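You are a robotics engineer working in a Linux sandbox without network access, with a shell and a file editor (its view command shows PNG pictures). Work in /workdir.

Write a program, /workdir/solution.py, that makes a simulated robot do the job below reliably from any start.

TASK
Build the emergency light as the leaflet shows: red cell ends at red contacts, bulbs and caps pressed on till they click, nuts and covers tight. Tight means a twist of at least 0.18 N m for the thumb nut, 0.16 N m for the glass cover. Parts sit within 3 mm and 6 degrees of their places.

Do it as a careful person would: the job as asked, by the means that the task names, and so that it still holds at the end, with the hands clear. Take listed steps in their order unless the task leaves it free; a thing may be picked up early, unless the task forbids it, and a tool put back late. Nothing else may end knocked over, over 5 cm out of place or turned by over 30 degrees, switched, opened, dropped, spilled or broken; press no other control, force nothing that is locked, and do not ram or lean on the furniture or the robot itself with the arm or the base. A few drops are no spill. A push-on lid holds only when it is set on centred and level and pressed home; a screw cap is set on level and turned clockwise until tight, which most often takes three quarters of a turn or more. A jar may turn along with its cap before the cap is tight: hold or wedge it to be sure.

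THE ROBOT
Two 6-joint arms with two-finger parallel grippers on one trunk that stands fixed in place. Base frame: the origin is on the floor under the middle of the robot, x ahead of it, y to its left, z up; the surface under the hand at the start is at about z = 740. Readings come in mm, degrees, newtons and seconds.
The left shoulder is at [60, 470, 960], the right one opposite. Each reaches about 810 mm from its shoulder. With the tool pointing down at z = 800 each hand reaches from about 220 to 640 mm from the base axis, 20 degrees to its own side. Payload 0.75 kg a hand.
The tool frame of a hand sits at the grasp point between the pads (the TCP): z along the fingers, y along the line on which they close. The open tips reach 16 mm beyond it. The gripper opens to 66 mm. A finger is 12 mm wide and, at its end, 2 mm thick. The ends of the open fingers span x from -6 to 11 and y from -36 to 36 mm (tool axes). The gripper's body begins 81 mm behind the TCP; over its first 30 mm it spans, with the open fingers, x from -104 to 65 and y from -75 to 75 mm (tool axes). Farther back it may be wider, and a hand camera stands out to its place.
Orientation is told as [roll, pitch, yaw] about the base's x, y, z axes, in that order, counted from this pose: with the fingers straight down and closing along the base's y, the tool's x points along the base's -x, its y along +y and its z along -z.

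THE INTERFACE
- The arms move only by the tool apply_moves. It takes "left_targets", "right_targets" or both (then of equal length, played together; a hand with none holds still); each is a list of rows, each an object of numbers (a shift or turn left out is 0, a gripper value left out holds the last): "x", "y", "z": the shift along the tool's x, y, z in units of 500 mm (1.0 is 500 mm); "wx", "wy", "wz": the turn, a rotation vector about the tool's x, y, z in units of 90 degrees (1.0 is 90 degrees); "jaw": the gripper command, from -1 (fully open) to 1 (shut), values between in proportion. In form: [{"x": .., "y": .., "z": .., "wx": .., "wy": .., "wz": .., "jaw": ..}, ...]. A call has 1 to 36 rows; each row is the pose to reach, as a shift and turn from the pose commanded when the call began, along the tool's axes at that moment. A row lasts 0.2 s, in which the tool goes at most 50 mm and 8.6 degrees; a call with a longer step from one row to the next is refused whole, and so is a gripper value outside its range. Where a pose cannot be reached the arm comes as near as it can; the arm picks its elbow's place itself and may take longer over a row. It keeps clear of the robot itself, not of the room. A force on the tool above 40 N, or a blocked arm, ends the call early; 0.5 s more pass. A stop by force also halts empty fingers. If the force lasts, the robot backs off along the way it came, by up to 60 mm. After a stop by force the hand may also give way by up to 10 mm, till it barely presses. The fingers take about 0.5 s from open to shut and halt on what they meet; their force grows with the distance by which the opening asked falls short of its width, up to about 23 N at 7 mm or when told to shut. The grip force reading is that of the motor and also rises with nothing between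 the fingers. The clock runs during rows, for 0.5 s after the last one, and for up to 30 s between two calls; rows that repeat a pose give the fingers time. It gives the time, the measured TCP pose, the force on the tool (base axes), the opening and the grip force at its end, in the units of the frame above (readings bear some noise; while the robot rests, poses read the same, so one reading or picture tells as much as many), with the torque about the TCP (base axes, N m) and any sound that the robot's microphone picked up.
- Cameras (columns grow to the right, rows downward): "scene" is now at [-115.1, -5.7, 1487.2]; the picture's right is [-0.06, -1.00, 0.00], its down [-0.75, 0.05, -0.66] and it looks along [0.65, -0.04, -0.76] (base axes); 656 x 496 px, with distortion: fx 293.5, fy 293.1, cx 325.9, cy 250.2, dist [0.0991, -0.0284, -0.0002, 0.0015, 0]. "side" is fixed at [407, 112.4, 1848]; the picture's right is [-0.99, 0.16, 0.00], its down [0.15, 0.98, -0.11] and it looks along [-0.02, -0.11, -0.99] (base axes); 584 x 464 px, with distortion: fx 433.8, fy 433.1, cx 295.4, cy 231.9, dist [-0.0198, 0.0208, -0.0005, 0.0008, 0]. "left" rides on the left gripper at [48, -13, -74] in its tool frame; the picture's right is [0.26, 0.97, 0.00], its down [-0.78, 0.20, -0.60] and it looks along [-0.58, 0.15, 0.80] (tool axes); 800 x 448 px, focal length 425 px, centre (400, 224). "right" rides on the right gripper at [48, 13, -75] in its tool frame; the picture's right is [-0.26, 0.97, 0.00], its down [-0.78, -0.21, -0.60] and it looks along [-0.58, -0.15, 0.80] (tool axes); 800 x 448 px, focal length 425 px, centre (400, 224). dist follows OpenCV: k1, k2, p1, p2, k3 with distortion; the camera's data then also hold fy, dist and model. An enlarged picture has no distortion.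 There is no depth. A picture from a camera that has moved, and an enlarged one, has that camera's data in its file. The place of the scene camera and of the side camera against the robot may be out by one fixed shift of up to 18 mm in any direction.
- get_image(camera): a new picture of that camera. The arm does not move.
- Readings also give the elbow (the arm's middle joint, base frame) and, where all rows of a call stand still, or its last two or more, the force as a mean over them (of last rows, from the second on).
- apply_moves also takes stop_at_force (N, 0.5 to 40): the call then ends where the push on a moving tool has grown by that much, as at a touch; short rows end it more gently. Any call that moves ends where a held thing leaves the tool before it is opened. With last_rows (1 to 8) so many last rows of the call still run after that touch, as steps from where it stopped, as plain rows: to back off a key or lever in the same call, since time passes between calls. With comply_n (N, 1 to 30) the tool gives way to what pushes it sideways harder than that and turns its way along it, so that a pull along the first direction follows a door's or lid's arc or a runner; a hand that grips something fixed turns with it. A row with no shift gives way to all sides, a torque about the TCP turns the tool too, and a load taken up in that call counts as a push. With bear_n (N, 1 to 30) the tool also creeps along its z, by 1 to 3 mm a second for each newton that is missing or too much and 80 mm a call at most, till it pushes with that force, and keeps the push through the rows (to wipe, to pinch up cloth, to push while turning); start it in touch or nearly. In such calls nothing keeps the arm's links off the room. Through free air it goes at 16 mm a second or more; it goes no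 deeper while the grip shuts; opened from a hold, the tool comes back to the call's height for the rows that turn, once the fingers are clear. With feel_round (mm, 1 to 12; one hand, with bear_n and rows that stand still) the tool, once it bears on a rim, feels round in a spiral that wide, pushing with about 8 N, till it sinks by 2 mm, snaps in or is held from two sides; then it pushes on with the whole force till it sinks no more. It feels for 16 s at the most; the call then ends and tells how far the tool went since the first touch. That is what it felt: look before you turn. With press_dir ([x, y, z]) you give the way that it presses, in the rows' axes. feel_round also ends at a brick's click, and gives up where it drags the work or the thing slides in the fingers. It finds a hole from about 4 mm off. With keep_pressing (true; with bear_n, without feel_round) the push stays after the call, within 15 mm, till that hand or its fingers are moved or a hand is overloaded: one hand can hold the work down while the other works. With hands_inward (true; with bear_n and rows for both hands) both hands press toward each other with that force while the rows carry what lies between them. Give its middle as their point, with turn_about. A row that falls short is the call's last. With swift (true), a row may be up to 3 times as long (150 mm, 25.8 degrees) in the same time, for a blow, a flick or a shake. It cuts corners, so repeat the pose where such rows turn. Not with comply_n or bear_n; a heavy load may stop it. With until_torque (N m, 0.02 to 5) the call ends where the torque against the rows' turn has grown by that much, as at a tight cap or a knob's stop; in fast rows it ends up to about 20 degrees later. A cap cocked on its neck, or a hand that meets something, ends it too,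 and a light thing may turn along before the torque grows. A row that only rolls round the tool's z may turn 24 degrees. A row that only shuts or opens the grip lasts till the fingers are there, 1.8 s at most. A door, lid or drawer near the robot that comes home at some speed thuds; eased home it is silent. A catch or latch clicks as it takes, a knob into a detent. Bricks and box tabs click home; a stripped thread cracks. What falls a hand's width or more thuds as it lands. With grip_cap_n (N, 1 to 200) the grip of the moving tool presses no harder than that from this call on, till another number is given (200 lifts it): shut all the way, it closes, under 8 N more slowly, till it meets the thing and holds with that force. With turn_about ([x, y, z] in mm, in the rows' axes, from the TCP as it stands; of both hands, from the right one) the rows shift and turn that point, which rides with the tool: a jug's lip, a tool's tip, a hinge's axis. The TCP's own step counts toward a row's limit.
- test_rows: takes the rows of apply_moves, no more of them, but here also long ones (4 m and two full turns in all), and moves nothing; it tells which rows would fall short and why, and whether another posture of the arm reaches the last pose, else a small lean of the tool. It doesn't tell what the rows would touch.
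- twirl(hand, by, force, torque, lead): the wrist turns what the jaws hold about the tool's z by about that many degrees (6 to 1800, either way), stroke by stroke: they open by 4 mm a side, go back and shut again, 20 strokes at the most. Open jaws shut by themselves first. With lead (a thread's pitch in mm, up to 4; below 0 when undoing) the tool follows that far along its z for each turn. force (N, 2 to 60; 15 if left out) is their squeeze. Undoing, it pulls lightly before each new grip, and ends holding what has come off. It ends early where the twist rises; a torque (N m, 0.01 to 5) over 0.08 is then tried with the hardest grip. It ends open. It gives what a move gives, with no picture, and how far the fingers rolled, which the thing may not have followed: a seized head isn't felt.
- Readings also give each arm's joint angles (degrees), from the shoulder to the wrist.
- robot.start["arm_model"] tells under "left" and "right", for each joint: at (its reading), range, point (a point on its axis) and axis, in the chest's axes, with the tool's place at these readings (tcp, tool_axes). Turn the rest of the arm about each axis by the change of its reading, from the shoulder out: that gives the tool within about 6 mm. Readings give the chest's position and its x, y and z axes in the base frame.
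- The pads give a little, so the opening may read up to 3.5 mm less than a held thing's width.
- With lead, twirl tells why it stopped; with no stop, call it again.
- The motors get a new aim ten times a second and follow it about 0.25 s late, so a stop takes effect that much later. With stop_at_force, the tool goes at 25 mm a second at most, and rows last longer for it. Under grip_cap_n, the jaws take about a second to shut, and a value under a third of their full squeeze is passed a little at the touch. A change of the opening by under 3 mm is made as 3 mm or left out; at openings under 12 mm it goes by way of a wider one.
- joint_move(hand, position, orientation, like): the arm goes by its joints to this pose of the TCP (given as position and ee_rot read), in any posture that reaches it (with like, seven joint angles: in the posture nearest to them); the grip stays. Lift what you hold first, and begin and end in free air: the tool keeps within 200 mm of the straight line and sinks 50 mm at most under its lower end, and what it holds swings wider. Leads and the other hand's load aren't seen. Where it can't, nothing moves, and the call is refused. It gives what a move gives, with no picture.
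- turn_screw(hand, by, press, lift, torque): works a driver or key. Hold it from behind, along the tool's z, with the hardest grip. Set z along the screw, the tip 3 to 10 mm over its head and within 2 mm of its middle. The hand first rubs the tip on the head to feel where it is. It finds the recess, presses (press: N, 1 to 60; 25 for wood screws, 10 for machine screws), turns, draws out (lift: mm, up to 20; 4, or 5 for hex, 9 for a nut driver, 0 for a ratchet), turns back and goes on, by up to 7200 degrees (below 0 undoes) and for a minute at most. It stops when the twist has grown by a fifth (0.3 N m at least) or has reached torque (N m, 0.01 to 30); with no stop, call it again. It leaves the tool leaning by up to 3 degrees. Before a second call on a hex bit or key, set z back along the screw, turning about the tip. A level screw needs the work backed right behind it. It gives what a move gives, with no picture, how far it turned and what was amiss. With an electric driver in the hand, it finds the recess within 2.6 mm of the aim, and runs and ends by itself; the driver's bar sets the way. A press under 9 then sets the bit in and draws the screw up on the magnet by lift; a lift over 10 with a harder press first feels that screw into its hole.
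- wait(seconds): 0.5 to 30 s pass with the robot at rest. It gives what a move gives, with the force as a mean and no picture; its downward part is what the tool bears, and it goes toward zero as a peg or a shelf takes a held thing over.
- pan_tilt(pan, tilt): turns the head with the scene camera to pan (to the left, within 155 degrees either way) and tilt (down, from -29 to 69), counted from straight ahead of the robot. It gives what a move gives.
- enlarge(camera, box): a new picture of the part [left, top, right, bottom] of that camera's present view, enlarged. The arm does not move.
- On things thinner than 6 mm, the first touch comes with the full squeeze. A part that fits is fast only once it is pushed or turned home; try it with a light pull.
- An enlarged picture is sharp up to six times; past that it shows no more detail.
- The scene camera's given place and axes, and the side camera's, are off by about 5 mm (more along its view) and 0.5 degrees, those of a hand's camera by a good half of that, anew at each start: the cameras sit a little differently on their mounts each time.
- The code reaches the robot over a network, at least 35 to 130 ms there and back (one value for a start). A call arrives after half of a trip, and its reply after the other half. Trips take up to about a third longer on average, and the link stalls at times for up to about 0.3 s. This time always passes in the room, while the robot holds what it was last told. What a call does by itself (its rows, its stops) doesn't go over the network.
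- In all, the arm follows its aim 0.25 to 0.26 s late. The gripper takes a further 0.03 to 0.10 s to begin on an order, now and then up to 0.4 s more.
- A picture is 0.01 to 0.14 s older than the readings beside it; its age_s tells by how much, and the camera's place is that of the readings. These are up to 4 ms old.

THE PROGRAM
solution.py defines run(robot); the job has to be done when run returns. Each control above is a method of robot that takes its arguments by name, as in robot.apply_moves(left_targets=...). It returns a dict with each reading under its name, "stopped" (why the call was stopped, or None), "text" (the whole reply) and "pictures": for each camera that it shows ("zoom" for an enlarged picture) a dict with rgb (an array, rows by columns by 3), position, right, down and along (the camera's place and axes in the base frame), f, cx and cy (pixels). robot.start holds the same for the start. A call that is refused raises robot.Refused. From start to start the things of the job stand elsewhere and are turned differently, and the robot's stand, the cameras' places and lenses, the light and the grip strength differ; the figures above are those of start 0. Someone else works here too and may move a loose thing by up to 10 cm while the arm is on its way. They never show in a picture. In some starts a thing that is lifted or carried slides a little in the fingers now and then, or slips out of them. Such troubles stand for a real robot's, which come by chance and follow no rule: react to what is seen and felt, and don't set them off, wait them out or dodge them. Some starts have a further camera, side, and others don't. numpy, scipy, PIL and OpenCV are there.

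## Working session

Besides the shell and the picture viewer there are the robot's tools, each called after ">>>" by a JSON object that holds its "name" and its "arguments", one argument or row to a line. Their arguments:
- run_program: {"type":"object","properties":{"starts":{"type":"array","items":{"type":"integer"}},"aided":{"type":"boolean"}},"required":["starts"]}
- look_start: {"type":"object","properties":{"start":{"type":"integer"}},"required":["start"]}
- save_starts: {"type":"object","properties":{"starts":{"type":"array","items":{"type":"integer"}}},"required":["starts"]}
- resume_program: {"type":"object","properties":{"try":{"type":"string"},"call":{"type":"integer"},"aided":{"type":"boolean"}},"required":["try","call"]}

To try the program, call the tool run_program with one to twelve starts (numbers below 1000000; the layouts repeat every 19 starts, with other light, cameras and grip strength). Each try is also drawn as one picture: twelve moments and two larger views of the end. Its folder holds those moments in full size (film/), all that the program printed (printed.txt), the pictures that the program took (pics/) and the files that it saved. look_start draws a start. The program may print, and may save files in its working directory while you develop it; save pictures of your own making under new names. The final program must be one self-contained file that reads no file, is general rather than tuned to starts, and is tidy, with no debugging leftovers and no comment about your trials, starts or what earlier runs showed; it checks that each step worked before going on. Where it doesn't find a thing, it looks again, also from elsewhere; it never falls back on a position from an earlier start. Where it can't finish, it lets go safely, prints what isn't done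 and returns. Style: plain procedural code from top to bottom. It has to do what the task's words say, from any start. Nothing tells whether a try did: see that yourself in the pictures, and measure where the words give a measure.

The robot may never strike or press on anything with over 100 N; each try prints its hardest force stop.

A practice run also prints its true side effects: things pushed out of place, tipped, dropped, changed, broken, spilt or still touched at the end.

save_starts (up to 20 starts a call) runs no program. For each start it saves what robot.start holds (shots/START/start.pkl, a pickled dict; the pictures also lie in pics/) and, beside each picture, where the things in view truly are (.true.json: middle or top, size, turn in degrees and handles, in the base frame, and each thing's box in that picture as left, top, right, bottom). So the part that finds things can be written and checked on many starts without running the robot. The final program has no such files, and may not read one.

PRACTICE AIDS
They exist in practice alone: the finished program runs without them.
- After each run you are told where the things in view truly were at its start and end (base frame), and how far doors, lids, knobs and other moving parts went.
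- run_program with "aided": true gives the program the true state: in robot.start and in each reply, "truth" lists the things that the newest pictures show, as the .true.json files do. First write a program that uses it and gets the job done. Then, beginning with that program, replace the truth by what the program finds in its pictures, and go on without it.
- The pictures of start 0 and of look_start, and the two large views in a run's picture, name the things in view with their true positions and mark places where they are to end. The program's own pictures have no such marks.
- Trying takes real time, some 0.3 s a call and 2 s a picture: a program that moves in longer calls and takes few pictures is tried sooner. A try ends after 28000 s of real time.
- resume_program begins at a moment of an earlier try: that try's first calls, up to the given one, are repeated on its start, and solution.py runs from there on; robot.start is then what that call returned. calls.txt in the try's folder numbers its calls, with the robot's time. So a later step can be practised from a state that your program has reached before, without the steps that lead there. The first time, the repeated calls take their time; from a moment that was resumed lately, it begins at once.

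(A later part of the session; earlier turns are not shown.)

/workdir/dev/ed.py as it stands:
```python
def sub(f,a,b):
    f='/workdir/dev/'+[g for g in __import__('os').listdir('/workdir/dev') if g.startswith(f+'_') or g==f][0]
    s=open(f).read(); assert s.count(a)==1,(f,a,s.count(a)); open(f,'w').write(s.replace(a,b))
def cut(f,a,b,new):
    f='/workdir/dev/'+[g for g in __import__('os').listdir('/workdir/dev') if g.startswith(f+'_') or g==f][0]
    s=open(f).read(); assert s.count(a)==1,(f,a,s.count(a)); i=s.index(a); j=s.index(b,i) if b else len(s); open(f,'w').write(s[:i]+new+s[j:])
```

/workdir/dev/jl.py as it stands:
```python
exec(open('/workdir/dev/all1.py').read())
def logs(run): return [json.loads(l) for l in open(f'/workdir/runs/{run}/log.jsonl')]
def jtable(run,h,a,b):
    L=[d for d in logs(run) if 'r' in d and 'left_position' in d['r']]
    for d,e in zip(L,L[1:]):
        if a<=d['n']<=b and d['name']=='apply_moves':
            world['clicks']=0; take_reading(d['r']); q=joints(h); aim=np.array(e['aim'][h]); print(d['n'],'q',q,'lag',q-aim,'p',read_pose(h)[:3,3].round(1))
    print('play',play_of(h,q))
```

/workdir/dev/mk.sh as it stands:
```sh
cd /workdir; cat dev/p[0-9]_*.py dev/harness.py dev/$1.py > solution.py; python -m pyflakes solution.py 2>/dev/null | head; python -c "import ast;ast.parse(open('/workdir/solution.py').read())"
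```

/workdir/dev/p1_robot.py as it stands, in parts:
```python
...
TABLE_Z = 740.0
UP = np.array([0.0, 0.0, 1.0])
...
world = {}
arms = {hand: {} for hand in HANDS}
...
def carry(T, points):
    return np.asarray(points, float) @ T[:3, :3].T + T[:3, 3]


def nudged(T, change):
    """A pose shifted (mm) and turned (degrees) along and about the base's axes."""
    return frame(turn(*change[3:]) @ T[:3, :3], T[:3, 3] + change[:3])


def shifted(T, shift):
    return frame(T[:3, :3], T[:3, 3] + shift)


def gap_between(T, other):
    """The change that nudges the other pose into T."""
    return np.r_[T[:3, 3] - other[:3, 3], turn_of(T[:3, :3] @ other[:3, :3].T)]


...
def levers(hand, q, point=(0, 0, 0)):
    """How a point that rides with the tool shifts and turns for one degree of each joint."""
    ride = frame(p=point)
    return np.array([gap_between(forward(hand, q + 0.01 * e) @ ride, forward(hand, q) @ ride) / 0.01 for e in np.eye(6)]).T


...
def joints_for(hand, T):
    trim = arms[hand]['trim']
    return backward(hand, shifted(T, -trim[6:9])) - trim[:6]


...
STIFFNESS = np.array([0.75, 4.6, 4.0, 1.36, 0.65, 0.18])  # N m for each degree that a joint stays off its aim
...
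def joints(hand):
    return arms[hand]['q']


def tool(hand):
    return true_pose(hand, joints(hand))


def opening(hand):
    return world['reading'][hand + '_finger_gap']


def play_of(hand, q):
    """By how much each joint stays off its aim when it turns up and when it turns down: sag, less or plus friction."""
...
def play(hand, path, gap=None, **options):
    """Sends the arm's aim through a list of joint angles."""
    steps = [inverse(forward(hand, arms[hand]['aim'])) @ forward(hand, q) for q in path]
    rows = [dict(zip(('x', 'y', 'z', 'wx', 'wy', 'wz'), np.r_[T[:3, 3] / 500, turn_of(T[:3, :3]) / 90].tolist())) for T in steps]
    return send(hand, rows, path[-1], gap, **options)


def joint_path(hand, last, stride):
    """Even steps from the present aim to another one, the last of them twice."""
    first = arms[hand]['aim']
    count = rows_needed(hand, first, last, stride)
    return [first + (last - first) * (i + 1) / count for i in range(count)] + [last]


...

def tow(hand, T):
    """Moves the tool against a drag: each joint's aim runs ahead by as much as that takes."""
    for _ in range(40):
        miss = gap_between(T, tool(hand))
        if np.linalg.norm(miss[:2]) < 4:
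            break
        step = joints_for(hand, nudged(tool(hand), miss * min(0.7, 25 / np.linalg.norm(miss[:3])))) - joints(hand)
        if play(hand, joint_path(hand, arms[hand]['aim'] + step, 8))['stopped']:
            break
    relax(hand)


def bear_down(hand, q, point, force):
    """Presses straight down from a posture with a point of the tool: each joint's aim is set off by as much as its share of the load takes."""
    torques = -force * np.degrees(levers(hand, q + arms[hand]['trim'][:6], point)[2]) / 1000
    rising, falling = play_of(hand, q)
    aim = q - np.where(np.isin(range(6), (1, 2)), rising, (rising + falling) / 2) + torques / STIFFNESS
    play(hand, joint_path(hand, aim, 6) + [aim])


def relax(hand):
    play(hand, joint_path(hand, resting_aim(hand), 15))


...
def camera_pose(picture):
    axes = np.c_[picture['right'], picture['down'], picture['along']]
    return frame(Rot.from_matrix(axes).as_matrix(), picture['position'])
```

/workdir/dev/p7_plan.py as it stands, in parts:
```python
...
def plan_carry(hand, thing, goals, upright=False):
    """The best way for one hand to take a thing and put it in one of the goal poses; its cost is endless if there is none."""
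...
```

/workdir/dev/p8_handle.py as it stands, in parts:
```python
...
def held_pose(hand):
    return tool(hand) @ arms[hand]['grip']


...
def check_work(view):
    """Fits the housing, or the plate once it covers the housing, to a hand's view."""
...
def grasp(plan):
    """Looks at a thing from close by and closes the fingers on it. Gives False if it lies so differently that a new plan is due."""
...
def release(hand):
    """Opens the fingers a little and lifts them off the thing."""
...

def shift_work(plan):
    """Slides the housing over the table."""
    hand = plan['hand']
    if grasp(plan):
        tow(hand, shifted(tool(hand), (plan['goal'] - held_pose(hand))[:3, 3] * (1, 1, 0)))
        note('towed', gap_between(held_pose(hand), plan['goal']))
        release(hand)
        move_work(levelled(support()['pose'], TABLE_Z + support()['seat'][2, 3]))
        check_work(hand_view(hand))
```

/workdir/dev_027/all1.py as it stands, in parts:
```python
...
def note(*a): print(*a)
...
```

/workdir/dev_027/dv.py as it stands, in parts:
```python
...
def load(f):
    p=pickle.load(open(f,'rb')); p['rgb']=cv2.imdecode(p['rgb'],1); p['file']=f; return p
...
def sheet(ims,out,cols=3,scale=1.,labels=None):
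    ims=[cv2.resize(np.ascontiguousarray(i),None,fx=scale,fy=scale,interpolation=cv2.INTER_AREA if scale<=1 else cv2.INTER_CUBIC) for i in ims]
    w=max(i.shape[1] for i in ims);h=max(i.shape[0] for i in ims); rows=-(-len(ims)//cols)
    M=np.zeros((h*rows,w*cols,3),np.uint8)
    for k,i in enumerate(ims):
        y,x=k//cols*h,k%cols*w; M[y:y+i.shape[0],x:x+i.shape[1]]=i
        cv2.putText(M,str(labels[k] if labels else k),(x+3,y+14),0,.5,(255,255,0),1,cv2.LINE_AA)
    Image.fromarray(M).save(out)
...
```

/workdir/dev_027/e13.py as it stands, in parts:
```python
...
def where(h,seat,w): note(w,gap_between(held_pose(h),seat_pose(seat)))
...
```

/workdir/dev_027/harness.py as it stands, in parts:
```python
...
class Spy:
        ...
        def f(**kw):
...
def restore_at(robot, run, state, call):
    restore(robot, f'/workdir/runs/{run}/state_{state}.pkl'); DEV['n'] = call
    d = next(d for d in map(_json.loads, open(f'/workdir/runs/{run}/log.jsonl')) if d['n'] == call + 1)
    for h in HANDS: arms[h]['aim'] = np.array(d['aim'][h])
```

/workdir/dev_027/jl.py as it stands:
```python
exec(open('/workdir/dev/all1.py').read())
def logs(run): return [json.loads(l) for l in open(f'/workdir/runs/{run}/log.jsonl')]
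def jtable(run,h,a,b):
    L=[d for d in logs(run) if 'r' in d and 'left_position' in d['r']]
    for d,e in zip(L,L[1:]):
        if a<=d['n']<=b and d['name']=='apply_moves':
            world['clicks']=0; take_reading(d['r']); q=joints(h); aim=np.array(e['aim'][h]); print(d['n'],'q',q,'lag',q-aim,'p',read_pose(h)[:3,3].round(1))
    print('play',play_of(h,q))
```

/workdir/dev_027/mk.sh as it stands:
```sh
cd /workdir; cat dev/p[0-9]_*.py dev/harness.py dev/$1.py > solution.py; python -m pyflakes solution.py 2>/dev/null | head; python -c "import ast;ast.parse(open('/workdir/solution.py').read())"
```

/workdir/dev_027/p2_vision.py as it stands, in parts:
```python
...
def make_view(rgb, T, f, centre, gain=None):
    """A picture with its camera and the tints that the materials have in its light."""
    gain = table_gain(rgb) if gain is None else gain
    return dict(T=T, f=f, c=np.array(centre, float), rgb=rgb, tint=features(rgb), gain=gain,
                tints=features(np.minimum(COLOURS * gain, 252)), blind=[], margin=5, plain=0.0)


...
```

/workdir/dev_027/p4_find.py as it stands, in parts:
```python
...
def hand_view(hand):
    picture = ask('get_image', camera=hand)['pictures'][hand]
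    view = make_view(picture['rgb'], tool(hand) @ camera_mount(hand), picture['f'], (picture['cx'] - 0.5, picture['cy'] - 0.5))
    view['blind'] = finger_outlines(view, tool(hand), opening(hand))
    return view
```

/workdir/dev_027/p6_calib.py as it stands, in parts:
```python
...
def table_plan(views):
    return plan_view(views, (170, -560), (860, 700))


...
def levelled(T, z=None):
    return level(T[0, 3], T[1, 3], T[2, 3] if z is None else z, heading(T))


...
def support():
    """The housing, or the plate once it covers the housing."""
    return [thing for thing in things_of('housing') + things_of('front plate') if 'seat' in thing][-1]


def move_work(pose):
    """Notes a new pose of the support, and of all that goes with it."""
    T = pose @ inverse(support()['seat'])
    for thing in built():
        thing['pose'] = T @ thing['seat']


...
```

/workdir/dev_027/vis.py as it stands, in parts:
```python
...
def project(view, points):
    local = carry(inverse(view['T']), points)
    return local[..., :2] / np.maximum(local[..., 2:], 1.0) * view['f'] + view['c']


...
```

```bash
cd /workdir && python - <<'E'
exec(open('dev/jl.py').read())
L=logs('029_start0')
print([(d['n'],d['r']['heard']) for d in L if 'r' in d and d['r'].get('heard')])
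for d in L:
    if d['n'] in (621,622,623) or 383<=d['n']<=424 and d['name']=='apply_moves':
        r=d['r']; print(d['n'],d['kw']['left_targets']['n'],'wz %.0f'%(d['kw']['left_targets']['last']['wz']*90),d['kw']['left_targets']['last'].get('jaw',''),r['left_position'],r['left_joint angles'][6],r['left_finger_gap'],r['left_torque'][2],r['left_wrist_force'],(r['stopped'] or '')[28:70])
E
grep -E '^(57[0-9]|58[0-9]|60[0-9]) .*press' runs/029_start0/notes.txt; awk '$1>336 && $1<450' runs/029_start0/notes.txt | grep stroke | cut -d' ' -f1,4-
cat > dev/pv.py <<'E'
exec(open('/workdir/dev/all1.py').read())
run,a,b=sys.argv[1],int(sys.argv[2]),int(sys.argv[3])
ps=[load(f) for f in sorted(glob.glob(f'/workdir/runs/{run}/p*.pkl')) if a<=int(f[-8:-4])<=b]; ps=[p for p in ps if p['cam']=='scene']
n,w,A=pickle.load(open(f"/workdir/runs/{run}/state_cell.pkl",'rb')); world.update(w)
pl=table_plan([make_view(p['rgb'],shifted(camera_pose(p),world['scene_shift']),p['f'],(p['cx']-.5,p['cy']-.5)) for p in ps])
def up(im): return np.ascontiguousarray(np.rot90(im))
if __name__=='__main__': Image.fromarray(up(pl['rgb'])).save('/workdir/v.png')
E
python dev/pv.py 029_start25 232 239
```

```text
[(562, 'snap'), (622, 'pop'), (643, 'snap'), (1013, 'snap'), (1047, 'snap'), (1087, 'snap')]
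385 2 wz 5  [448.5, 193.5, 809.2] -7.5 24.7 0.1 [-0.2, 0.0, -1.6] 
388 2 wz 5  [449.0, 193.1, 809.3] -12.2 24.5 0.19 [0.2, 0.0, -2.5] 
391 1 wz 2  [448.8, 193.2, 809.2] -14.3 24.5 0.21 [0.6, -1.2, -1.7] 
394 3 wz 0 -0.1393939393939394 [449.6, 193.3, 810.1] -15.4 37.4 0.06 [-0.4, 0.3, -5.8] 
395 8 wz -177  [450.2, 192.7, 810.9] 160.8 37.4 0.02 [8.5, -6.6, -4.6] 
396 2 wz -0  [449.9, 190.6, 811.0] 161.6 37.4 -0.01 [-0.5, 1.2, 0.4] 
397 3 wz 0 1.0 [450.7, 190.9, 811.0] 161.7 24.5 -0.01 [6.6, -2.4, 2.7] 
398 18 wz 322  [450.3, 187.2, 811.4] 157.1 22.8 -0.15 [1.4, -1.6, 0.4] : the torque grew by the amount asked; the
399 2 wz 0  [450.3, 187.1, 811.5] 158.3 22.1 -0.02 [3.6, -2.9, -9.8] 
400 3 wz 0 -0.1393939393939394 [450.5, 187.1, 811.6] 158.3 38.2 -0.01 [-5.2, 3.5, -0.1] 
401 1 wz -20  [452.4, 188.9, 811.6] 175.0 38.2 -0.08 [4.7, -3.3, -6.9] 
402 2 wz -0  [450.9, 190.7, 812.1] 175.2 38.2 0.02 [4.3, -3.4, -5.3] 
403 2 wz 0  [452.4, 191.7, 812.2] 175.4 38.2 -0.01 [7.0, -4.9, -2.3] 
404 3 wz 0 1.0 [451.0, 189.9, 812.1] 175.5 23.5 0.05 [10.1, -7.9, -0.2] 
405 2 wz 5  [451.4, 189.4, 812.1] 171.6 23.3 0.03 [4.3, -5.1, 0.5] 
408 2 wz 5  [451.4, 188.0, 812.1] 166.8 22.8 0.12 [11.5, -9.9, 0.4] 
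411 2 wz 5  [450.4, 187.7, 812.2] 161.6 22.6 0.15 [2.2, -2.9, 0.4] 
414 2 wz 5  [449.8, 186.3, 812.4] 155.9 21.6 0.06 [8.8, -8.4, -0.2] 
417 2 wz 5  [449.6, 185.4, 812.2] 151.6 20.9 0.11 [-0.7, -2.2, -0.5] 
420 2 wz 5  [449.0, 184.5, 812.4] 146.6 20.4 0.15 [6.7, -8.1, 0.4] 
423 2 wz 5  [447.9, 178.6, 813.8] 145.0 0.0 0.02 [-4.9, 4.1, -0.7] : the held thing left the tool; the comman
424 2 wz 0  [448.2, 178.2, 814.6] 145.1 0.0 -0.02 [-0.7, 0.3, -7.9] 
573 t974 press 7 [0.0 0.1 -0.0] [3.8 -4.1 16.0] 0
574 t976 press 12 [0.1 0.2 0.1] [-7.1 9.3 16.9] 0
575 t977 press 17 [0.1 0.2 0.0] [-9.1 10.3 22.7] 0
576 t978 press 22 [0.1 0.3 0.0] [3.4 -3.2 29.3] 0
577 t980 press 27 [0.2 0.4 -0.0] [-3.7 5.8 32.9] 0
587 t991 press 7 [-0.0 0.1 0.0] [11.2 -11.8 14.9] 0
588 t993 press 12 [-0.0 0.2 0.1] [-3.9 5.4 17.4] 0
589 t994 press 17 [0.1 0.3 0.0] [5.8 -5.7 24.3] 0
601 t1009 press 7 [-0.1 0.2 0.1] [-2.5 3.7 10.7] 0
602 t1010 press 12 [0.0 0.3 0.0] [6.9 -6.6 16.7] 0
603 t1012 press 17 [0.0 0.4 -0.0] [5.8 -4.1 21.9] 0
604 t1013 press 22 [0.1 0.5 -0.1] [14.3 -14.0 29.7] 0
605 t1015 press 27 [0.1 0.5 -0.1] [2.2 -1.8 31.8] 0
338 0 -159.88 5.54 [-0.5 0.1 5.5 1.3 0.2] 0.05 False
342 1 -159.70 4.66 [0.0 0.3 4.9 1.3 -0.0] 0.08 False
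346 2 -159.87 3.77 [-0.2 0.5 4.2 1.4 0.1] 0.06 False
350 3 -159.59 2.88 [-0.5 0.9 3.5 1.3 0.3] 0.04 False
354 4 -159.49 1.99 [0.5 0.6 3.3 1.6 0.1] 0.11 False
358 5 -159.37 1.11 [0.6 0.7 2.7 1.6 -0.0] 0.05 False
363 6 -159.09 0.23 [0.5 1.1 0.6 -0.0 0.9] 0.08 False
368 7 -6.99 0 [-1.7 1.1 -0.6 0.6 1.6] -0.21 True
398 8 157.10 0 [0.8 -4.1 2.9 -0.9 0.6] -0.15 True
437 0 -75.10 0 [2.6 4.4 -0.7 0.3 0.3] -0.13 TrueTraceback (most recent call last):
  File "<stdin>", line 6, in <module>
KeyError: 'left_targets'
```

View /workdir/v.png

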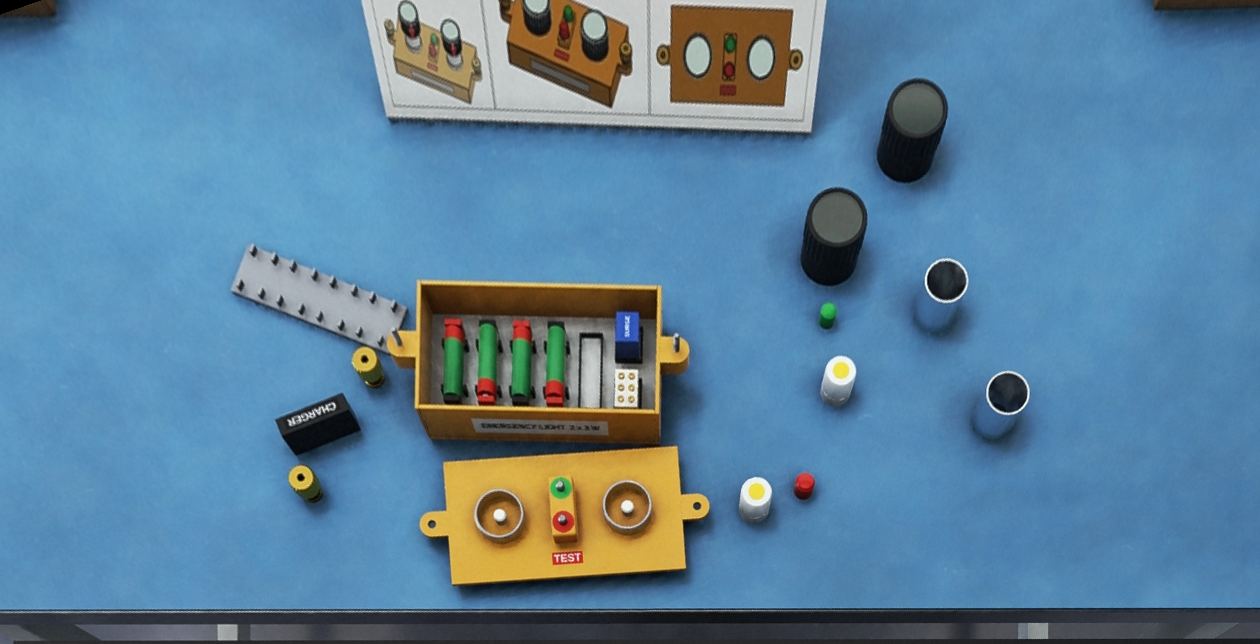

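```bash
cd /workdir && python - <<'E'
exec(open('dev/jl.py').read())
L=logs('029_start0')
def show(h,a,b):
  for d in L:
    if a<=d['n']<=b and 'left_position' in d['r']:
        r=d['r']; k=d['kw'].get(h+'_targets')
        if k: print('\n',d['n'],'wz %.0f'%(k['last']['wz']*90),'j%.1f'%k['last'].get('jaw',9),r[h+'_position'],r[h+'_joint angles'][6],r[h+'_finger_gap'],r[h+'_torque'][2],'S' if r['stopped'] else '',end=' ')
        else: print('|',r[h+'_joint angles'][6],r[h+'_torque'][2],end=' ')
show('left',367,393); print(); show('left',435,450); print(); show('right',513,541)
E
```

```text
 367 wz 0 j1.0 [450.2, 190.6, 808.5] 160.2 24.7 0.05  
 368 wz 320 j9.0 [448.2, 193.7, 808.0] -7.0 24.5 -0.21 S 
 369 wz -0 j9.0 [448.1, 193.6, 808.0] -6.8 24.5 -0.15  
 370 wz 0 j-0.1 [448.3, 193.7, 808.1] -6.7 37.4 0.04  
 371 wz -20 j9.0 [448.8, 193.7, 807.9] 13.9 37.4 0.0  
 372 wz 0 j1.0 [448.4, 192.8, 808.1] 14.1 25.0 -0.01  
 373 wz 5 j9.0 [448.5, 193.0, 808.1] 10.6 25.0 0.17  | 10.2 0.15 | 10.0 0.12 
 376 wz 5 j9.0 [448.2, 193.3, 808.3] 6.0 25.0 0.27  | 5.7 0.17 | 5.5 0.19 
 379 wz 2 j9.0 [448.2, 193.3, 808.6] 3.2 25.2 0.17  | 2.8 0.12 | 2.6 0.09 
 382 wz 5 j9.0 [448.5, 193.1, 808.9] -2.1 25.2 0.15  | -2.4 0.1 | -2.6 0.06 
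 385 wz 5 j9.0 [448.5, 193.5, 809.2] -7.5 24.7 0.1  | -7.8 0.07 | -7.9 0.03 
 388 wz 5 j9.0 [449.0, 193.1, 809.3] -12.2 24.5 0.19  | -12.4 0.19 | -12.5 0.12 
 391 wz 2 j9.0 [448.8, 193.2, 809.2] -14.3 24.5 0.21  | -14.6 0.09 | -14.7 0.11 

 435 wz 0 j1.0 [441.8, 198.3, 808.5] -67.4 24.7 -0.11  
 436 wz -0 j9.0 [441.7, 198.3, 808.4] -67.4 24.5 -0.07  
 437 wz 93 j9.0 [443.7, 202.8, 807.8] -75.1 24.2 -0.13 S 
 438 wz -0 j9.0 [443.7, 203.7, 807.9] -73.9 23.5 -0.04  
 439 wz 0 j-0.1 [443.8, 203.8, 808.0] -73.9 37.4 0.02  
 440 wz -35 j9.0 [442.4, 198.8, 807.8] -39.0 37.4 -0.09  
 441 wz 0 j1.0 [441.5, 198.2, 808.2] -38.8 24.7 -0.03  
 442 wz 5 j9.0 [441.5, 198.4, 808.3] -42.5 24.5 0.11  | -42.7 0.1 | -42.8 0.09 
 445 wz 5 j9.0 [441.6, 198.0, 808.6] -46.6 24.5 0.33  | -47.4 0.24 | -47.5 0.16 
 448 wz 2 j9.0 [441.7, 198.2, 808.7] -49.1 24.5 0.36  | -49.4 0.29 | -49.5 0.27 

 513 wz 0 j1.0 [378.6, -59.4, 808.1] -160.1 25.0 0.0  
 514 wz 320 j9.0 [379.0, -59.0, 807.7] -17.6 24.5 -0.15 S 
 515 wz 0 j9.0 [379.0, -58.9, 807.6] -17.8 24.5 -0.1  
 516 wz 0 j-0.1 [379.4, -58.5, 809.1] -18.7 37.4 0.02  
 517 wz -20 j9.0 [379.6, -58.3, 809.9] -38.4 37.4 0.01  
 518 wz -1 j9.0 [380.9, -56.5, 818.7] -40.0 37.4 0.05  
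 519 wz 1 j9.0 [379.2, -59.4, 810.5] -39.0 37.4 -0.01  
 520 wz 0 j1.0 [378.9, -59.5, 810.1] -39.0 25.0 0.02  
 521 wz 5 j9.0 [378.9, -59.4, 810.0] -35.7 25.2 0.21  | -35.2 0.22 | -35.1 0.22 
 524 wz 2 j9.0 [378.8, -59.3, 809.9] -32.9 25.2 0.21  | -32.8 0.19 | -32.6 0.14 
 527 wz 2 j9.0 [378.8, -59.3, 809.8] -30.4 25.2 0.19  | -29.9 0.12 | -29.8 0.13 
 530 wz 5 j9.0 [378.9, -59.3, 809.8] -24.7 24.7 0.08  | -24.6 0.07 | -24.5 0.09 
 533 wz 5 j9.0 [378.9, -59.3, 809.7] -20.0 24.5 0.09  | -19.8 0.13 | -19.8 0.1 
 536 wz 5 j9.0 [378.9, -59.5, 809.6] -15.9 24.5 0.28  | -15.7 0.23 | -15.5 0.19 
 539 wz 2 j9.0 [378.8, -59.3, 809.7] -14.3 24.5 0.43  | -13.9 0.34 | -13.7 0.33 
```

```bash
cd /workdir && cat > /tmp/a.py <<'E'
import sys; sys.argv=['','029_start0','298','306']
exec(open('/workdir/dev/pv.py').read().split("if __name__")[0])
im=pl['rgb'].copy(); S=world['stand']['pose']
for x in (-75,-50,50,75):
  for y in (-75,-50,0,50,75): cv2.circle(im,tuple(project(pl,carry(S,(x,y,0))).round().astype(int).tolist()),1,(255,0,255),-1)
n,w,A=pickle.load(open(f"/workdir/runs/{run}/state_red.pkl",'rb')); H=w['room']['heights']
a=up(im)[-420:,430:980]; b=up(np.dstack([np.clip(H*20,0,255).astype(np.uint8)]*3))[-420:,430:980]
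sheet([a,b],'/workdir/v.png',2,1.4)
E
python /tmp/a.py; python - <<'E'
exec(open('/workdir/dev/jl.py').read())
L=logs('029_start0')
for d in L:
    if (50<=d['n']<=58 or 66<=d['n']<=94 or 310<=d['n']<=317 or 651<=d['n']<=655) and d['name']=='apply_moves':
        r=d['r']; h='left' if 'left_targets' in d['kw'] else 'right'; k=d['kw'][h+'_targets']; print(d['n'],k['n'],r[h+'_position'],np.round(r[h+'_wrist_force']),r[h+'_finger_gap'],'S' if r['stopped'] else '',end=' ;; ')
E
```

```text
50 2 [430.0, -30.5, 804.7] [16. 17. -6.] 16.1  ;; 51 2 [429.2, -28.7, 786.5] [3. 2. 4.] 16.1  ;; 52 3 [429.5, -28.8, 786.4] [2. 2. 7.] 3.8  ;; 53 5 [429.5, -28.7, 786.4] [ -6. -15.   6.] 3.8  ;; 54 5 [429.7, -28.5, 786.5] [ -8. -28.   8.] 4.3  ;; 55 5 [408.1, -4.9, 786.2] [  1. -12.   6.] 4.1  ;; 56 5 [408.2, -4.7, 786.2] [ -4. -26.   7.] 4.1  ;; 57 5 [391.5, 11.8, 785.5] [11. 20. -0.] 4.8 S ;; 58 3 [394.2, 7.5, 785.8] [ 2.  7. -9.] 4.3  ;; 66 2 [409.7, 38.2, 805.7] [ 3. -3.  5.] 16.1  ;; 67 2 [405.8, 37.7, 802.6] [ 13. -18.  -4.] 16.1  ;; 68 2 [406.5, 37.8, 787.7] [ 3. -3.  4.] 16.1  ;; 69 2 [405.5, 37.3, 784.3] [-6.  8.  5.] 16.1  ;; 70 3 [405.5, 37.2, 784.1] [-14.  18.   3.] 3.8  ;; 71 4 [402.2, 40.9, 784.0] [ 20. -25.  -0.] 4.1  ;; 72 3 [395.4, 49.4, 784.1] [ 18. -24.  -0.] 3.8  ;; 73 2 [392.5, 53.2, 784.1] [ 17. -25.   0.] 3.8  ;; 74 2 [391.5, 54.8, 784.1] [  6. -12.   0.] 3.8  ;; 75 2 [391.5, 54.8, 784.1] [ 11. -20.   1.] 3.8  ;; 76 2 [391.6, 54.8, 784.1] [ 11. -20.   1.] 4.1  ;; 77 2 [391.5, 54.8, 784.2] [  4. -12.  -0.] 4.1  ;; 78 2 [391.6, 54.8, 784.2] [-0. -8.  0.] 4.1  ;; 79 2 [391.6, 54.8, 784.2] [-1. -8.  2.] 4.1  ;; 80 2 [391.6, 54.9, 784.2] [  3. -15.   2.] 4.1  ;; 81 2 [391.6, 54.8, 784.2] [-9. -2.  1.] 4.1  ;; 82 2 [391.7, 54.9, 784.2] [-14.   4.   1.] 4.1  ;; 83 2 [391.8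, 54.9, 784.2] [-18.   6.   3.] 4.1  ;; 84 2 [391.9, 54.9, 784.1] [ -2. -13.   8.] 4.1  ;; 85 2 [391.9, 54.9, 784.1] [-11.  -5.   5.] 4.1  ;; 86 2 [392.0, 54.9, 784.1] [ -1. -17.   6.] 4.1  ;; 87 2 [392.0, 54.9, 784.1] [-10.  -8.   7.] 4.1  ;; 88 2 [392.0, 54.9, 784.1] [ -9. -10.   6.] 4.1  ;; 89 2 [392.0, 54.8, 784.1] [-12.  -8.   6.] 4.1  ;; 90 2 [392.2, 54.5, 784.2] [ -9. -13.  10.] 4.1  ;; 91 2 [392.2, 54.5, 784.2] [-11. -11.   9.] 4.1  ;; 92 2 [392.3, 54.5, 784.2] [ -8. -16.  11.] 4.1  ;; 93 2 [391.9, 54.9, 784.1] [-0.  4. -0.] 3.8 S ;; 94 2 [391.8, 54.8, 784.5] [ -6.   6. -10.] 3.8  ;; 310 2 [450.0, 37.2, 808.2] [ 2. -3.  4.] 35.8  ;; 311 2 [449.9, 37.4, 803.7] [-15.  17.   2.] 35.8  ;; 312 3 [450.0, 37.7, 803.7] [-13.  17.   1.] 23.8  ;; 313 5 [439.2, 47.6, 803.7] [ 24. -27.  -0.] 23.8  ;; 314 5 [421.2, 62.3, 804.0] [ 23. -25.   1.] 23.8  ;; 315 3 [414.8, 68.1, 803.6] [ 23. -25.  -0.] 23.8  ;; 316 2 [413.0, 68.9, 803.7] [ 16. -14.  -0.] 23.8  ;; 317 3 [413.0, 68.8, 803.7] [ 7. -8. -0.] 23.8  ;; 651 3 [410.7, 78.0, 803.9] [ 2. -2.  7.] 35.5  ;; 652 3 [410.5, 77.7, 803.9] [-1.  2.  5.] 23.8  ;; 653 4 [411.1, 77.0, 804.0] [-19.  31.  15.] 24.0  ;; 654 4 [411.0, 77.0, 804.1] [ 6. -9.  2.] 24.0 S ;; 655 2 [410.8, 77.0, 804.2] [ 10. -14.  -4.] 24.0  ;; 
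```

View /workdir/v.png

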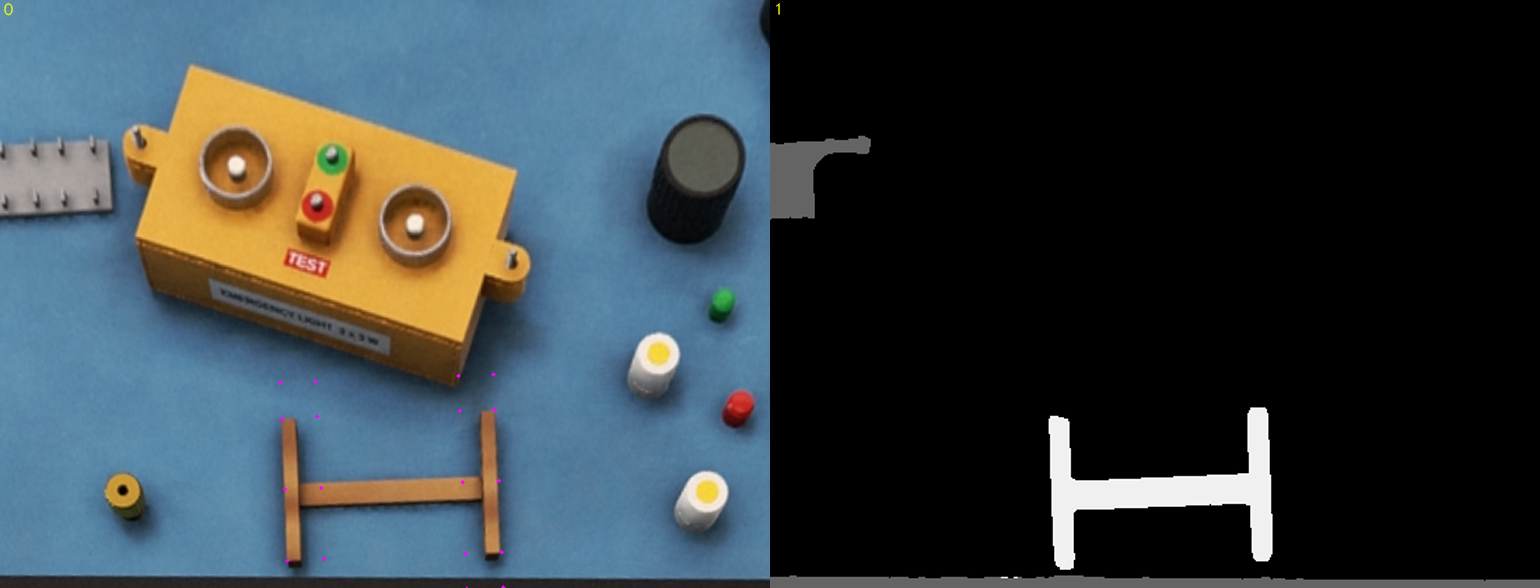

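```bash
cd /workdir && python - <<'E'
exec(open('/workdir/dev/ed.py').read())
cut('p1',"def tow(","def bear_down",'''def tow(hand, T):
    """Moves the tool against a load or a drag: each joint's aim runs ahead by as much as that takes, up to a limit."""
    idle = 0
    for _ in range(30):
        miss = gap_between(T, tool(hand))
        if np.linalg.norm(miss[:3] * (1, 1, 4)) < 6 or idle > 3:
            break
        before, share = tool(hand), min(0.7, 16 / np.linalg.norm(miss[:3]))
        step = joints_for(hand, nudged(before, miss * (share, share, 0.7, 0.5, 0.5, 0.5))) - joints(hand)
        stopped = play(hand, joint_path(hand, arms[hand]['aim'] + step, 8))['stopped']
        note('tow', miss, np.array(world['reading'][hand + '_wrist_force']), opening(hand), bool(stopped))
        idle = idle + 1 + 2 * bool(stopped) if np.linalg.norm(gap_between(tool(hand), before)[:3]) < 0.7 else 0


''')
cut('p8',"def shift_work(",None,'''def shift_work(plan):
    """Slides the housing over the table; the hand takes some of its weight meanwhile."""
    hand = plan['hand']
    if grasp(plan):
        shift, T = (plan['goal'] - held_pose(hand))[:3, 3] * (1, 1, 0), tool(hand)
        tow(hand, shifted(T, 4 * UP))
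        tow(hand, shifted(T, shift + 4 * UP))
        note('towed', gap_between(held_pose(hand), plan['goal']))
        tow(hand, shifted(tool(hand), (T[2, 3] - tool(hand)[2, 3]) * UP))
        release(hand)
        move_work(levelled(support()['pose'], TABLE_Z + support()['seat'][2, 3]))
        check_work(hand_view(hand))
''')
E
cat > dev/e21.py <<'E'
def run(robot):
    restore_at(robot, '029_start0', 'red', 647)
    for hand, shift in (('left', (-10, -30, 0)), ('right', (0, -60, 0)), ('left', (0, 90, 0))):
        base = support(); shift_work(plan_carry(hand, base, [shifted(base['pose'], shift)]))
E
sh dev/mk.sh e21
```

```text
(no output)
```

>>> {"name": "resume_program", "arguments": {
  "try": "029_start0",
  "call": 647
}}

```text
start 0: the program ran to its end; ended at 1212 s after 108 calls; force stops 5, the hardest at 40 N; side effects: none; picture: runs/030_start0/film.png
truly, at the start (base frame, mm): emergency light housing middle [493.0, -6.0, 770.0], turned -102.0 degrees; battery cell middle [331.0, 426.0, 749.0], turned 174.0 degrees; battery cell middle [500.0, 296.0, 754.0], turned 0.0 degrees; battery cell middle [500.0, 254.0, 754.0], turned 0.0 degrees; battery cell middle [341.0, 189.0, 749.0], turned -2.0 degrees; charger module middle [246.0, 323.0, 754.0], turned -158.0 degrees; mains terminal middle [286.0, 251.0, 749.0], turned -81.0 degrees; surge module middle [566.0, 391.0, 752.0], turned 28.0 degrees; front plate middle [280.0, -9.0, 765.0], turned -88.0 degrees; spot reflector middle [345.0, -327.0, 757.0], turned -176.0 degrees; spot reflector middle [535.0, -324.0, 757.0], turned 98.0 degrees; thumb nut middle [269.0, 176.0, 752.0], turned 88.0 degrees; spot bulb middle [363.0, -193.0, 753.0], turned -20.0 degrees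; glass cover middle [487.0, -219.0, 760.0], turned -73.0 degrees; thumb nut middle [325.0, 338.0, 752.0], turned 99.0 degrees; spot bulb middle [269.0, -227.0, 753.0], turned -85.0 degrees
truly, at the end (base frame, mm): emergency light housing middle [397.0, 67.0, 770.0], turned -103.0 degrees; battery cell middle [409.0, 118.0, 761.0], turned 167.0 degrees; battery cell middle [416.0, 151.0, 761.0], turned -13.0 degrees; battery cell middle [394.0, 53.0, 761.0], turned 167.0 degrees; battery cell middle [402.0, 85.0, 761.0], turned -13.0 degrees; charger module middle [386.0, 21.0, 766.0], turned 77.0 degrees; mains terminal middle [352.0, -9.0, 761.0], turned 77.0 degrees; surge module middle [405.0, -21.0, 764.0], turned 77.0 degrees; front plate middle [396.0, 68.0, 797.0], turned -103.0 degrees; spot reflector middle [345.0, -327.0, 757.0], turned -176.0 degrees; spot reflector middle [535.0, -324.0, 757.0], turned 98.0 degrees; thumb nut middle [367.0, -60.0, 800.0], turned 84.0 degrees; spot bulb middle [363.0, -193.0, 753.0], turned -20.0 degrees; glass cover middle [487.0, -219.0, 760.0], turned -73.0 degrees; thumb nut middle [426.0, 193.0, 800.0], turned 24.0 degrees; spot bulb middle [269.0, -227.0, 753.0], turned -85.0 degrees
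```

```bash
cd /workdir && grep 'tow' runs/030_start0/notes.txt | awk '{ if ($3=="tow") printf "%s %s %s %s | %s %s %s %s %s;  ", $1,$4,$5,$6,$10,$11,$12,$13,substr($14,1,1); else print "\n" $0 }' | tr -d '[]'
```

```text
653 0.0 0.0 4.0 | 4.4 -4.9 3.9 23.80 F;  654 0.1 0.0 4.0 | 2.9 -3.8 -0.9 23.80 F;  655 0.1 0.0 4.0 | -0.2 1.4 -4.3 23.80 F;  656 0.2 0.0 3.9 | 4.4 -4.9 -7.2 23.80 F;  657 -10.1 -30.7 3.9 | -12.6 20.1 -5.6 23.80 F;  658 -8.9 -31.4 3.8 | -14.6 27.2 -2.9 24.00 F;  659 -10.1 -26.8 3.8 | -9.4 19.8 -8.8 24.00 F;  660 -8.5 -14.4 3.4 | -11.7 21.7 -8.7 23.80 F;  661 5.5 2.1 3.3 | -13.0 21.8 -12.2 23.80 F;  662 7.4 4.5 3.0 | -14.5 22.3 -12.9 23.80 F;  663 7.7 5.2 2.9 | -11.4 13.4 -12.7 23.80 F;  664 7.5 5.3 2.9 | -6.5 5.1 -13.1 23.80 F;  665 6.9 5.4 2.8 | 2.4 -8.3 -14.2 23.80 F;  666 6.8 5.5 2.9 | 0.9 -9.1 -12.5 23.80 F;  
666 t1090 towed -6.8 -5.3 1.2 -0.1 0.2 -0.7
679 0.0 0.0 4.0 | 1.0 2.7 3.9 23.80 F;  680 0.0 -0.1 4.0 | 0.2 0.8 0.6 23.80 F;  681 0.0 0.1 4.0 | 1.0 -1.2 -1.7 23.80 F;  682 0.1 0.1 4.0 | -7.2 -19.0 -5.1 23.80 F;  683 0.2 -59.8 3.9 | -8.1 -20.7 -1.2 23.80 T;  684 2.0 -57.2 4.1 | 16.5 35.7 -6.5 24.00 F;  685 5.8 -51.7 4.2 | 11.7 29.8 -8.0 23.80 F;  686 12.0 -39.5 3.7 | 11.9 34.0 -9.7 23.80 F;  687 15.5 -28.6 3.7 | 9.5 33.1 -9.3 23.80 F;  688 16.7 -18.9 3.8 | 5.7 32.1 -11.6 23.80 F;  689 15.6 -11.1 3.6 | 2.6 29.9 -12.9 23.80 F;  690 12.4 -5.5 3.5 | 5.9 23.1 -12.4 23.80 F;  691 -12.8 13.8 3.5 | 0.5 4.4 -15.1 24.00 F;  692 -13.6 14.8 3.2 | -3.8 -7.3 -14.2 23.80 F;  693 -13.7 17.3 2.4 | -9.5 -18.2 -14.7 23.80 F;  694 -2.4 4.5 -1.0 | -11.2 -22.3 -12.2 23.80 F;  695 -3.0 3.3 -1.1 | -5.2 -10.0 -12.1 23.80 F;  
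695 t1135 towed 1.2 0.6 5.2 -0.4 -0.1 -0.2
696 0.0 0.0 -4.7 | -5.9 -10.0 -12.6 23.80 F;  697 -0.2 -1.0 -4.0 | -0.9 -1.1 -10.2 23.80 F;  698 -0.3 -2.2 -2.8 | 0.5 -1.1 -10.1 23.80 F;  699 -0.6 -2.1 -2.5 | 2.5 7.6 -10.5 23.80 F;  712 0.0 0.0 4.0 | 2.2 -2.1 -2.3 23.80 F;  713 -0.0 0.0 3.9 | 0.4 0.9 -6.4 23.80 F;  714 0.1 0.0 3.9 | -1.6 3.1 -10.0 23.80 F;  715 0.1 -0.1 3.9 | -1.6 3.7 -10.6 23.80 F;  716 0.7 -0.7 4.1 | -5.5 10.1 -11.4 23.80 F;  717 2.0 -2.2 3.8 | -14.0 21.4 -11.3 23.80 F;  718 2.9 -2.6 3.7 | -15.2 24.4 -11.8 23.80 F;  719 2.7 -1.6 2.8 | -18.5 28.0 -17.0 23.80 F;  720 1.1 91.0 -0.7 | -12.9 20.4 -1.8 23.80 T;  721 1.4 89.4 3.4 | -13.3 21.7 -1.5 23.80 T;  722 4.3 86.1 3.6 | 18.6 -33.8 -6.6 23.80 F;  723 7.0 82.6 3.5 | -13.7 20.9 -1.1 23.80 T;  724 13.0 73.9 3.5 | 18.7 -32.5 -5.4 24.00 F;  725 13.3 73.4 3.3 | 15.5 -31.9 -7.8 23.80 F;  726 20.0 62.1 3.0 | 13.8 -32.2 -10.0 23.80 F;  727 24.2 50.4 3.0 | 11.0 -30.0 -6.8 23.80 F;  728 25.2 40.2 2.6 | 7.5 -29.7 -8.9 23.80 F;  729 24.3 30.6 2.7 | 5.7 -29.0 -11.1 23.80 F;  730 21.3 21.6 2.5 | 4.8 -27.6 -9.4 24.00 F;  731 15.5 13.1 2.4 | 4.8 -25.0 -13.9 24.00 F;  732 6.5 3.6 2.2 | 5.2 -19.8 -11.4 23.80 F;  733 -8.1 -9.4 2.2 | 8.9 -22.6 -11.5 23.80 F;  734 -11.6 -12.7 2.2 | 4.8 -11.6 -15.3 23.80 F;  735 -11.8 -13.0 2.1 | 4.4 -6.8 -16.8 23.80 F;  736 -11.8 -13.4 1.9 | 6.8 -5.1 -16.8 23.80 F;  737 -10.9 -13.5 2.0 | 3.3 0.6 -19.1 23.80 F;  738 -9.7 -12.4 1.9 | -5.0 9.7 -17.9 23.80 F;  739 -1.7 -5.0 1.6 | -6.5 9.9 -18.8 23.80 F;  740 8.9 4.4 1.0 | -6.3 9.2 -17.6 23.80 F;  741 7.2 5.7 -0.4 | 1.4 -1.2 -18.0 23.80 F;  
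741 t1197 towed 0.5 -1.5 4.9 0.1 0.0 -0.2
742 0.0 0.0 -4.7 | -1.2 -0.1 -15.4 23.80 F;  743 -0.8 1.2 -4.7 | 2.0 -3.4 -14.3 23.80 F;  744 -1.7 2.3 -4.6 | -2.8 4.3 -14.1 23.80 F;  745 -1.8 1.7 -4.5 | 0.8 -2.1 -10.4 23.80 F;  746 -1.8 1.6 -4.1 | 1.2 -2.3 -8.9 23.80 F;  747 -1.5 1.6 -3.3 | 4.8 -6.8 -5.2 23.80 F;  748 -0.8 1.9 -2.7 | -0.8 0.5 -4.9 23.80 F;  749 -0.8 1.9 -2.7 | 3.5 -5.4 -1.0 23.80 F;  750 -0.9 1.9 -2.7 | -4.0 5.0 -3.5 23.80 F;  751 -0.8 1.9 -2.7 | 1.6 -1.0 -2.2 23.80 F;  
```

```bash
cd /workdir && python - <<'E'
exec(open('/workdir/dev/ed.py').read())
cut('p1',"def tow(","def relax",'''def lead(hand, q, point, force):
    """By how much each joint's aim has to be set off for a point of the tool to push with that force."""
    return force @ np.degrees(levers(hand, q + arms[hand]['trim'][:6], point)[:3]) / 1000 / STIFFNESS


def tow(hand, T):
    """Drags the held thing over the table, taking some of its weight. While it lags the pull grows, up to a limit."""
    pull, way = 5.0, gap_between(T, tool(hand))[:2]
    for _ in range(40):
        before, miss = tool(hand), gap_between(T, tool(hand))[:3] * (1, 1, 0)
        distance = np.linalg.norm(miss)
        if miss[:2] @ way < 6 * np.linalg.norm(way) or pull > 18:
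            return
        q = joints_for(hand, shifted(T, -miss * max(1 - 10 / distance, 0)))
        aim = q - np.where(q > joints(hand), *play_of(hand, q)) + lead(hand, q, (0, 0, 0), pull * miss / distance + 3 * UP)
        stopped = play(hand, joint_path(hand, aim, 15))['stopped']
        note('tow', miss, pull, np.array(world['reading'][hand + '_wrist_force']), gap_between(tool(hand), T)[2:], bool(stopped))
        pull += np.clip((8 - np.linalg.norm(gap_between(tool(hand), before)[:2])) / 5, -1.5, 1.5)


def bear_down(hand, q, point, force):
    """Presses straight down from a posture with a point of the tool."""
    rising, falling = play_of(hand, q)
    aim = q - np.where(np.isin(range(6), (1, 2)), rising, (rising + falling) / 2) + lead(hand, q, point, -force * UP)
    play(hand, joint_path(hand, aim, 6) + [aim])


''')
cut('p8',"def shift_work(",None,'''def shift_work(plan):
    """Slides the housing over the table."""
    hand = plan['hand']
    if grasp(plan):
        tow(hand, shifted(tool(hand), (plan['goal'] - held_pose(hand))[:3, 3] * (1, 1, 0)))
        note('towed', gap_between(held_pose(hand), plan['goal']))
        release(hand)
        move_work(levelled(support()['pose'], TABLE_Z + support()['seat'][2, 3]))
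        check_work(hand_view(hand))
''')
E
cat > dev/e21.py <<'E'
def run(robot):
    restore_at(robot, '029_start0', 'red', 647)
    for hand, shift in (('right', (-10, -70, 0)), ('left', (0, 70, 0)), ('left', (-10, -30, 0))):
        base = support(); shift_work(plan_carry(hand, base, [shifted(base['pose'], shift)]))
E
cat > dev/tw.sh <<'E'
grep ' tow' /workdir/runs/$1/notes.txt | tr -d '[]' | awk '{ if ($3=="tow") printf "%.0f %.0f p%.0f F%.0f,%.0f,%.0f z%.0f %s; ", $4,$5,$7,$8,$9,$10,$11,$15=="True"?"S":""; else print "\n" $0 }'
E
sh dev/mk.sh e21
```

```text
(no output)
```

>>> {"name": "resume_program", "arguments": {
  "try": "029_start0",
  "call": 647
}}

```text
start 0: the program crashed; ended at 1067 s after 0 calls; force stops 0; side effects: none; picture: runs/031_start0/film.png
truly, at the start (base frame, mm): emergency light housing middle [493.0, -6.0, 770.0], turned -102.0 degrees; battery cell middle [331.0, 426.0, 749.0], turned 174.0 degrees; battery cell middle [500.0, 296.0, 754.0], turned 0.0 degrees; battery cell middle [500.0, 254.0, 754.0], turned 0.0 degrees; battery cell middle [341.0, 189.0, 749.0], turned -2.0 degrees; charger module middle [246.0, 323.0, 754.0], turned -158.0 degrees; mains terminal middle [286.0, 251.0, 749.0], turned -81.0 degrees; surge module middle [566.0, 391.0, 752.0], turned 28.0 degrees; front plate middle [280.0, -9.0, 765.0], turned -88.0 degrees; spot reflector middle [345.0, -327.0, 757.0], turned -176.0 degrees; spot reflector middle [535.0, -324.0, 757.0], turned 98.0 degrees; thumb nut middle [269.0, 176.0, 752.0], turned 88.0 degrees; spot bulb middle [363.0, -193.0, 753.0], turned -20.0 degrees; glass cover middle [487.0, -219.0, 760.0], turned -73.0 degrees; thumb nut middle [325.0, 338.0,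 752.0], turned 99.0 degrees; spot bulb middle [269.0, -227.0, 753.0], turned -85.0 degrees
truly, at the end (base frame, mm): emergency light housing middle [410.0, 73.0, 770.0], turned -103.0 degrees; front plate middle [409.0, 74.0, 797.0], turned -103.0 degrees; spot reflector middle [345.0, -327.0, 757.0], turned -176.0 degrees; spot reflector middle [535.0, -324.0, 757.0], turned 98.0 degrees; thumb nut middle [381.0, -54.0, 800.0], turned 85.0 degrees; spot bulb middle [363.0, -193.0, 753.0], turned -20.0 degrees; glass cover middle [487.0, -219.0, 760.0], turned -73.0 degrees; thumb nut middle [438.0, 200.0, 800.0], turned 25.0 degrees; spot bulb middle [269.0, -227.0, 753.0], turned -85.0 degrees; glass cover middle [618.0, -298.0, 760.0], turned -175.0 degrees; button cap middle [338.0, -255.0, 748.0], turned -44.0 degrees; pilot cap middle [424.0, 71.0, 812.0], turned 82.0 degrees; lid rest middle [280.0, -9.0, 746.0], turned -88.0 degrees; cell cradle middle [498.0, 275.0, 745.0], turned -87.0 degrees; leaflet middle [768.0, 95.0, 873.0], turned -87.0 degrees
Traceback (most recent call last):
  File "solution.py", line 1809, in run
    base = support(); shift_work(plan_carry(hand, base, [shifted(base['pose'], shift)]))
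                      ~~~~~~~~~~^^^^^^^^^^^^^^^^^^^^^^^^^^^^^^^^^^^^^^^^^^^^^^^^^^^^^^^^
  File "solution.py", line 1617, in shift_work
    hand = plan['hand']
           ~~~~^^^^^^^^
KeyError: 'hand'
```

```bash
cd /workdir && sh dev/tw.sh 031_start0; grep ' work ' runs/031_start0/notes.txt
```

```text
grep: /workdir/runs/031_start0/notes.txt: No such file or directory
grep: runs/031_start0/notes.txt: No such file or directory
```

```bash
cd /workdir && sed -i "s/for hand, shift in .*/for hand, shift in (('left', (-15, -35, 0)), ('right', (0, -60, 0)), ('left', (0, 90, 0))):/" dev/e21.py && sh dev/mk.sh e21
```

```text
(no output)
```

>>> {"name": "resume_program", "arguments": {
  "try": "029_start0",
  "call": 647
}}

```text
start 0: the program ran to its end; ended at 1158 s after 61 calls; force stops 8, the hardest at 40 N; side effects: none; picture: runs/032_start0/film.png
truly, at the start (base frame, mm): emergency light housing middle [493.0, -6.0, 770.0], turned -102.0 degrees; battery cell middle [331.0, 426.0, 749.0], turned 174.0 degrees; battery cell middle [500.0, 296.0, 754.0], turned 0.0 degrees; battery cell middle [500.0, 254.0, 754.0], turned 0.0 degrees; battery cell middle [341.0, 189.0, 749.0], turned -2.0 degrees; charger module middle [246.0, 323.0, 754.0], turned -158.0 degrees; mains terminal middle [286.0, 251.0, 749.0], turned -81.0 degrees; surge module middle [566.0, 391.0, 752.0], turned 28.0 degrees; front plate middle [280.0, -9.0, 765.0], turned -88.0 degrees; spot reflector middle [345.0, -327.0, 757.0], turned -176.0 degrees; spot reflector middle [535.0, -324.0, 757.0], turned 98.0 degrees; thumb nut middle [269.0, 176.0, 752.0], turned 88.0 degrees; spot bulb middle [363.0, -193.0, 753.0], turned -20.0 degrees; glass cover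 middle [487.0, -219.0, 760.0], turned -73.0 degrees; thumb nut middle [325.0, 338.0, 752.0], turned 99.0 degrees; spot bulb middle [269.0, -227.0, 753.0], turned -85.0 degrees
truly, at the end (base frame, mm): emergency light housing middle [389.0, 60.0, 770.0], turned -103.0 degrees; front plate middle [388.0, 62.0, 797.0], turned -103.0 degrees; spot reflector middle [345.0, -327.0, 757.0], turned -176.0 degrees; spot reflector middle [535.0, -324.0, 757.0], turned 98.0 degrees; thumb nut middle [359.0, -66.0, 800.0], turned 84.0 degrees; spot bulb middle [363.0, -193.0, 753.0], turned -20.0 degrees; glass cover middle [487.0, -219.0, 760.0], turned -73.0 degrees; thumb nut middle [419.0, 187.0, 800.0], turned 24.0 degrees; spot bulb middle [269.0, -227.0, 753.0], turned -85.0 degrees; glass cover middle [618.0, -298.0, 760.0], turned -175.0 degrees; button cap middle [338.0, -255.0, 748.0], turned -44.0 degrees; pilot cap middle [404.0, 58.0, 812.0], turned 81.0 degrees; lid rest middle [261.0, -47.0, 746.0], turned -94.0 degrees; cell cradle middle [498.0, 275.0, 745.0], turned -87.0 degrees; leaflet middle [768.0, 95.0, 873.0], turned -87.0 degrees
```

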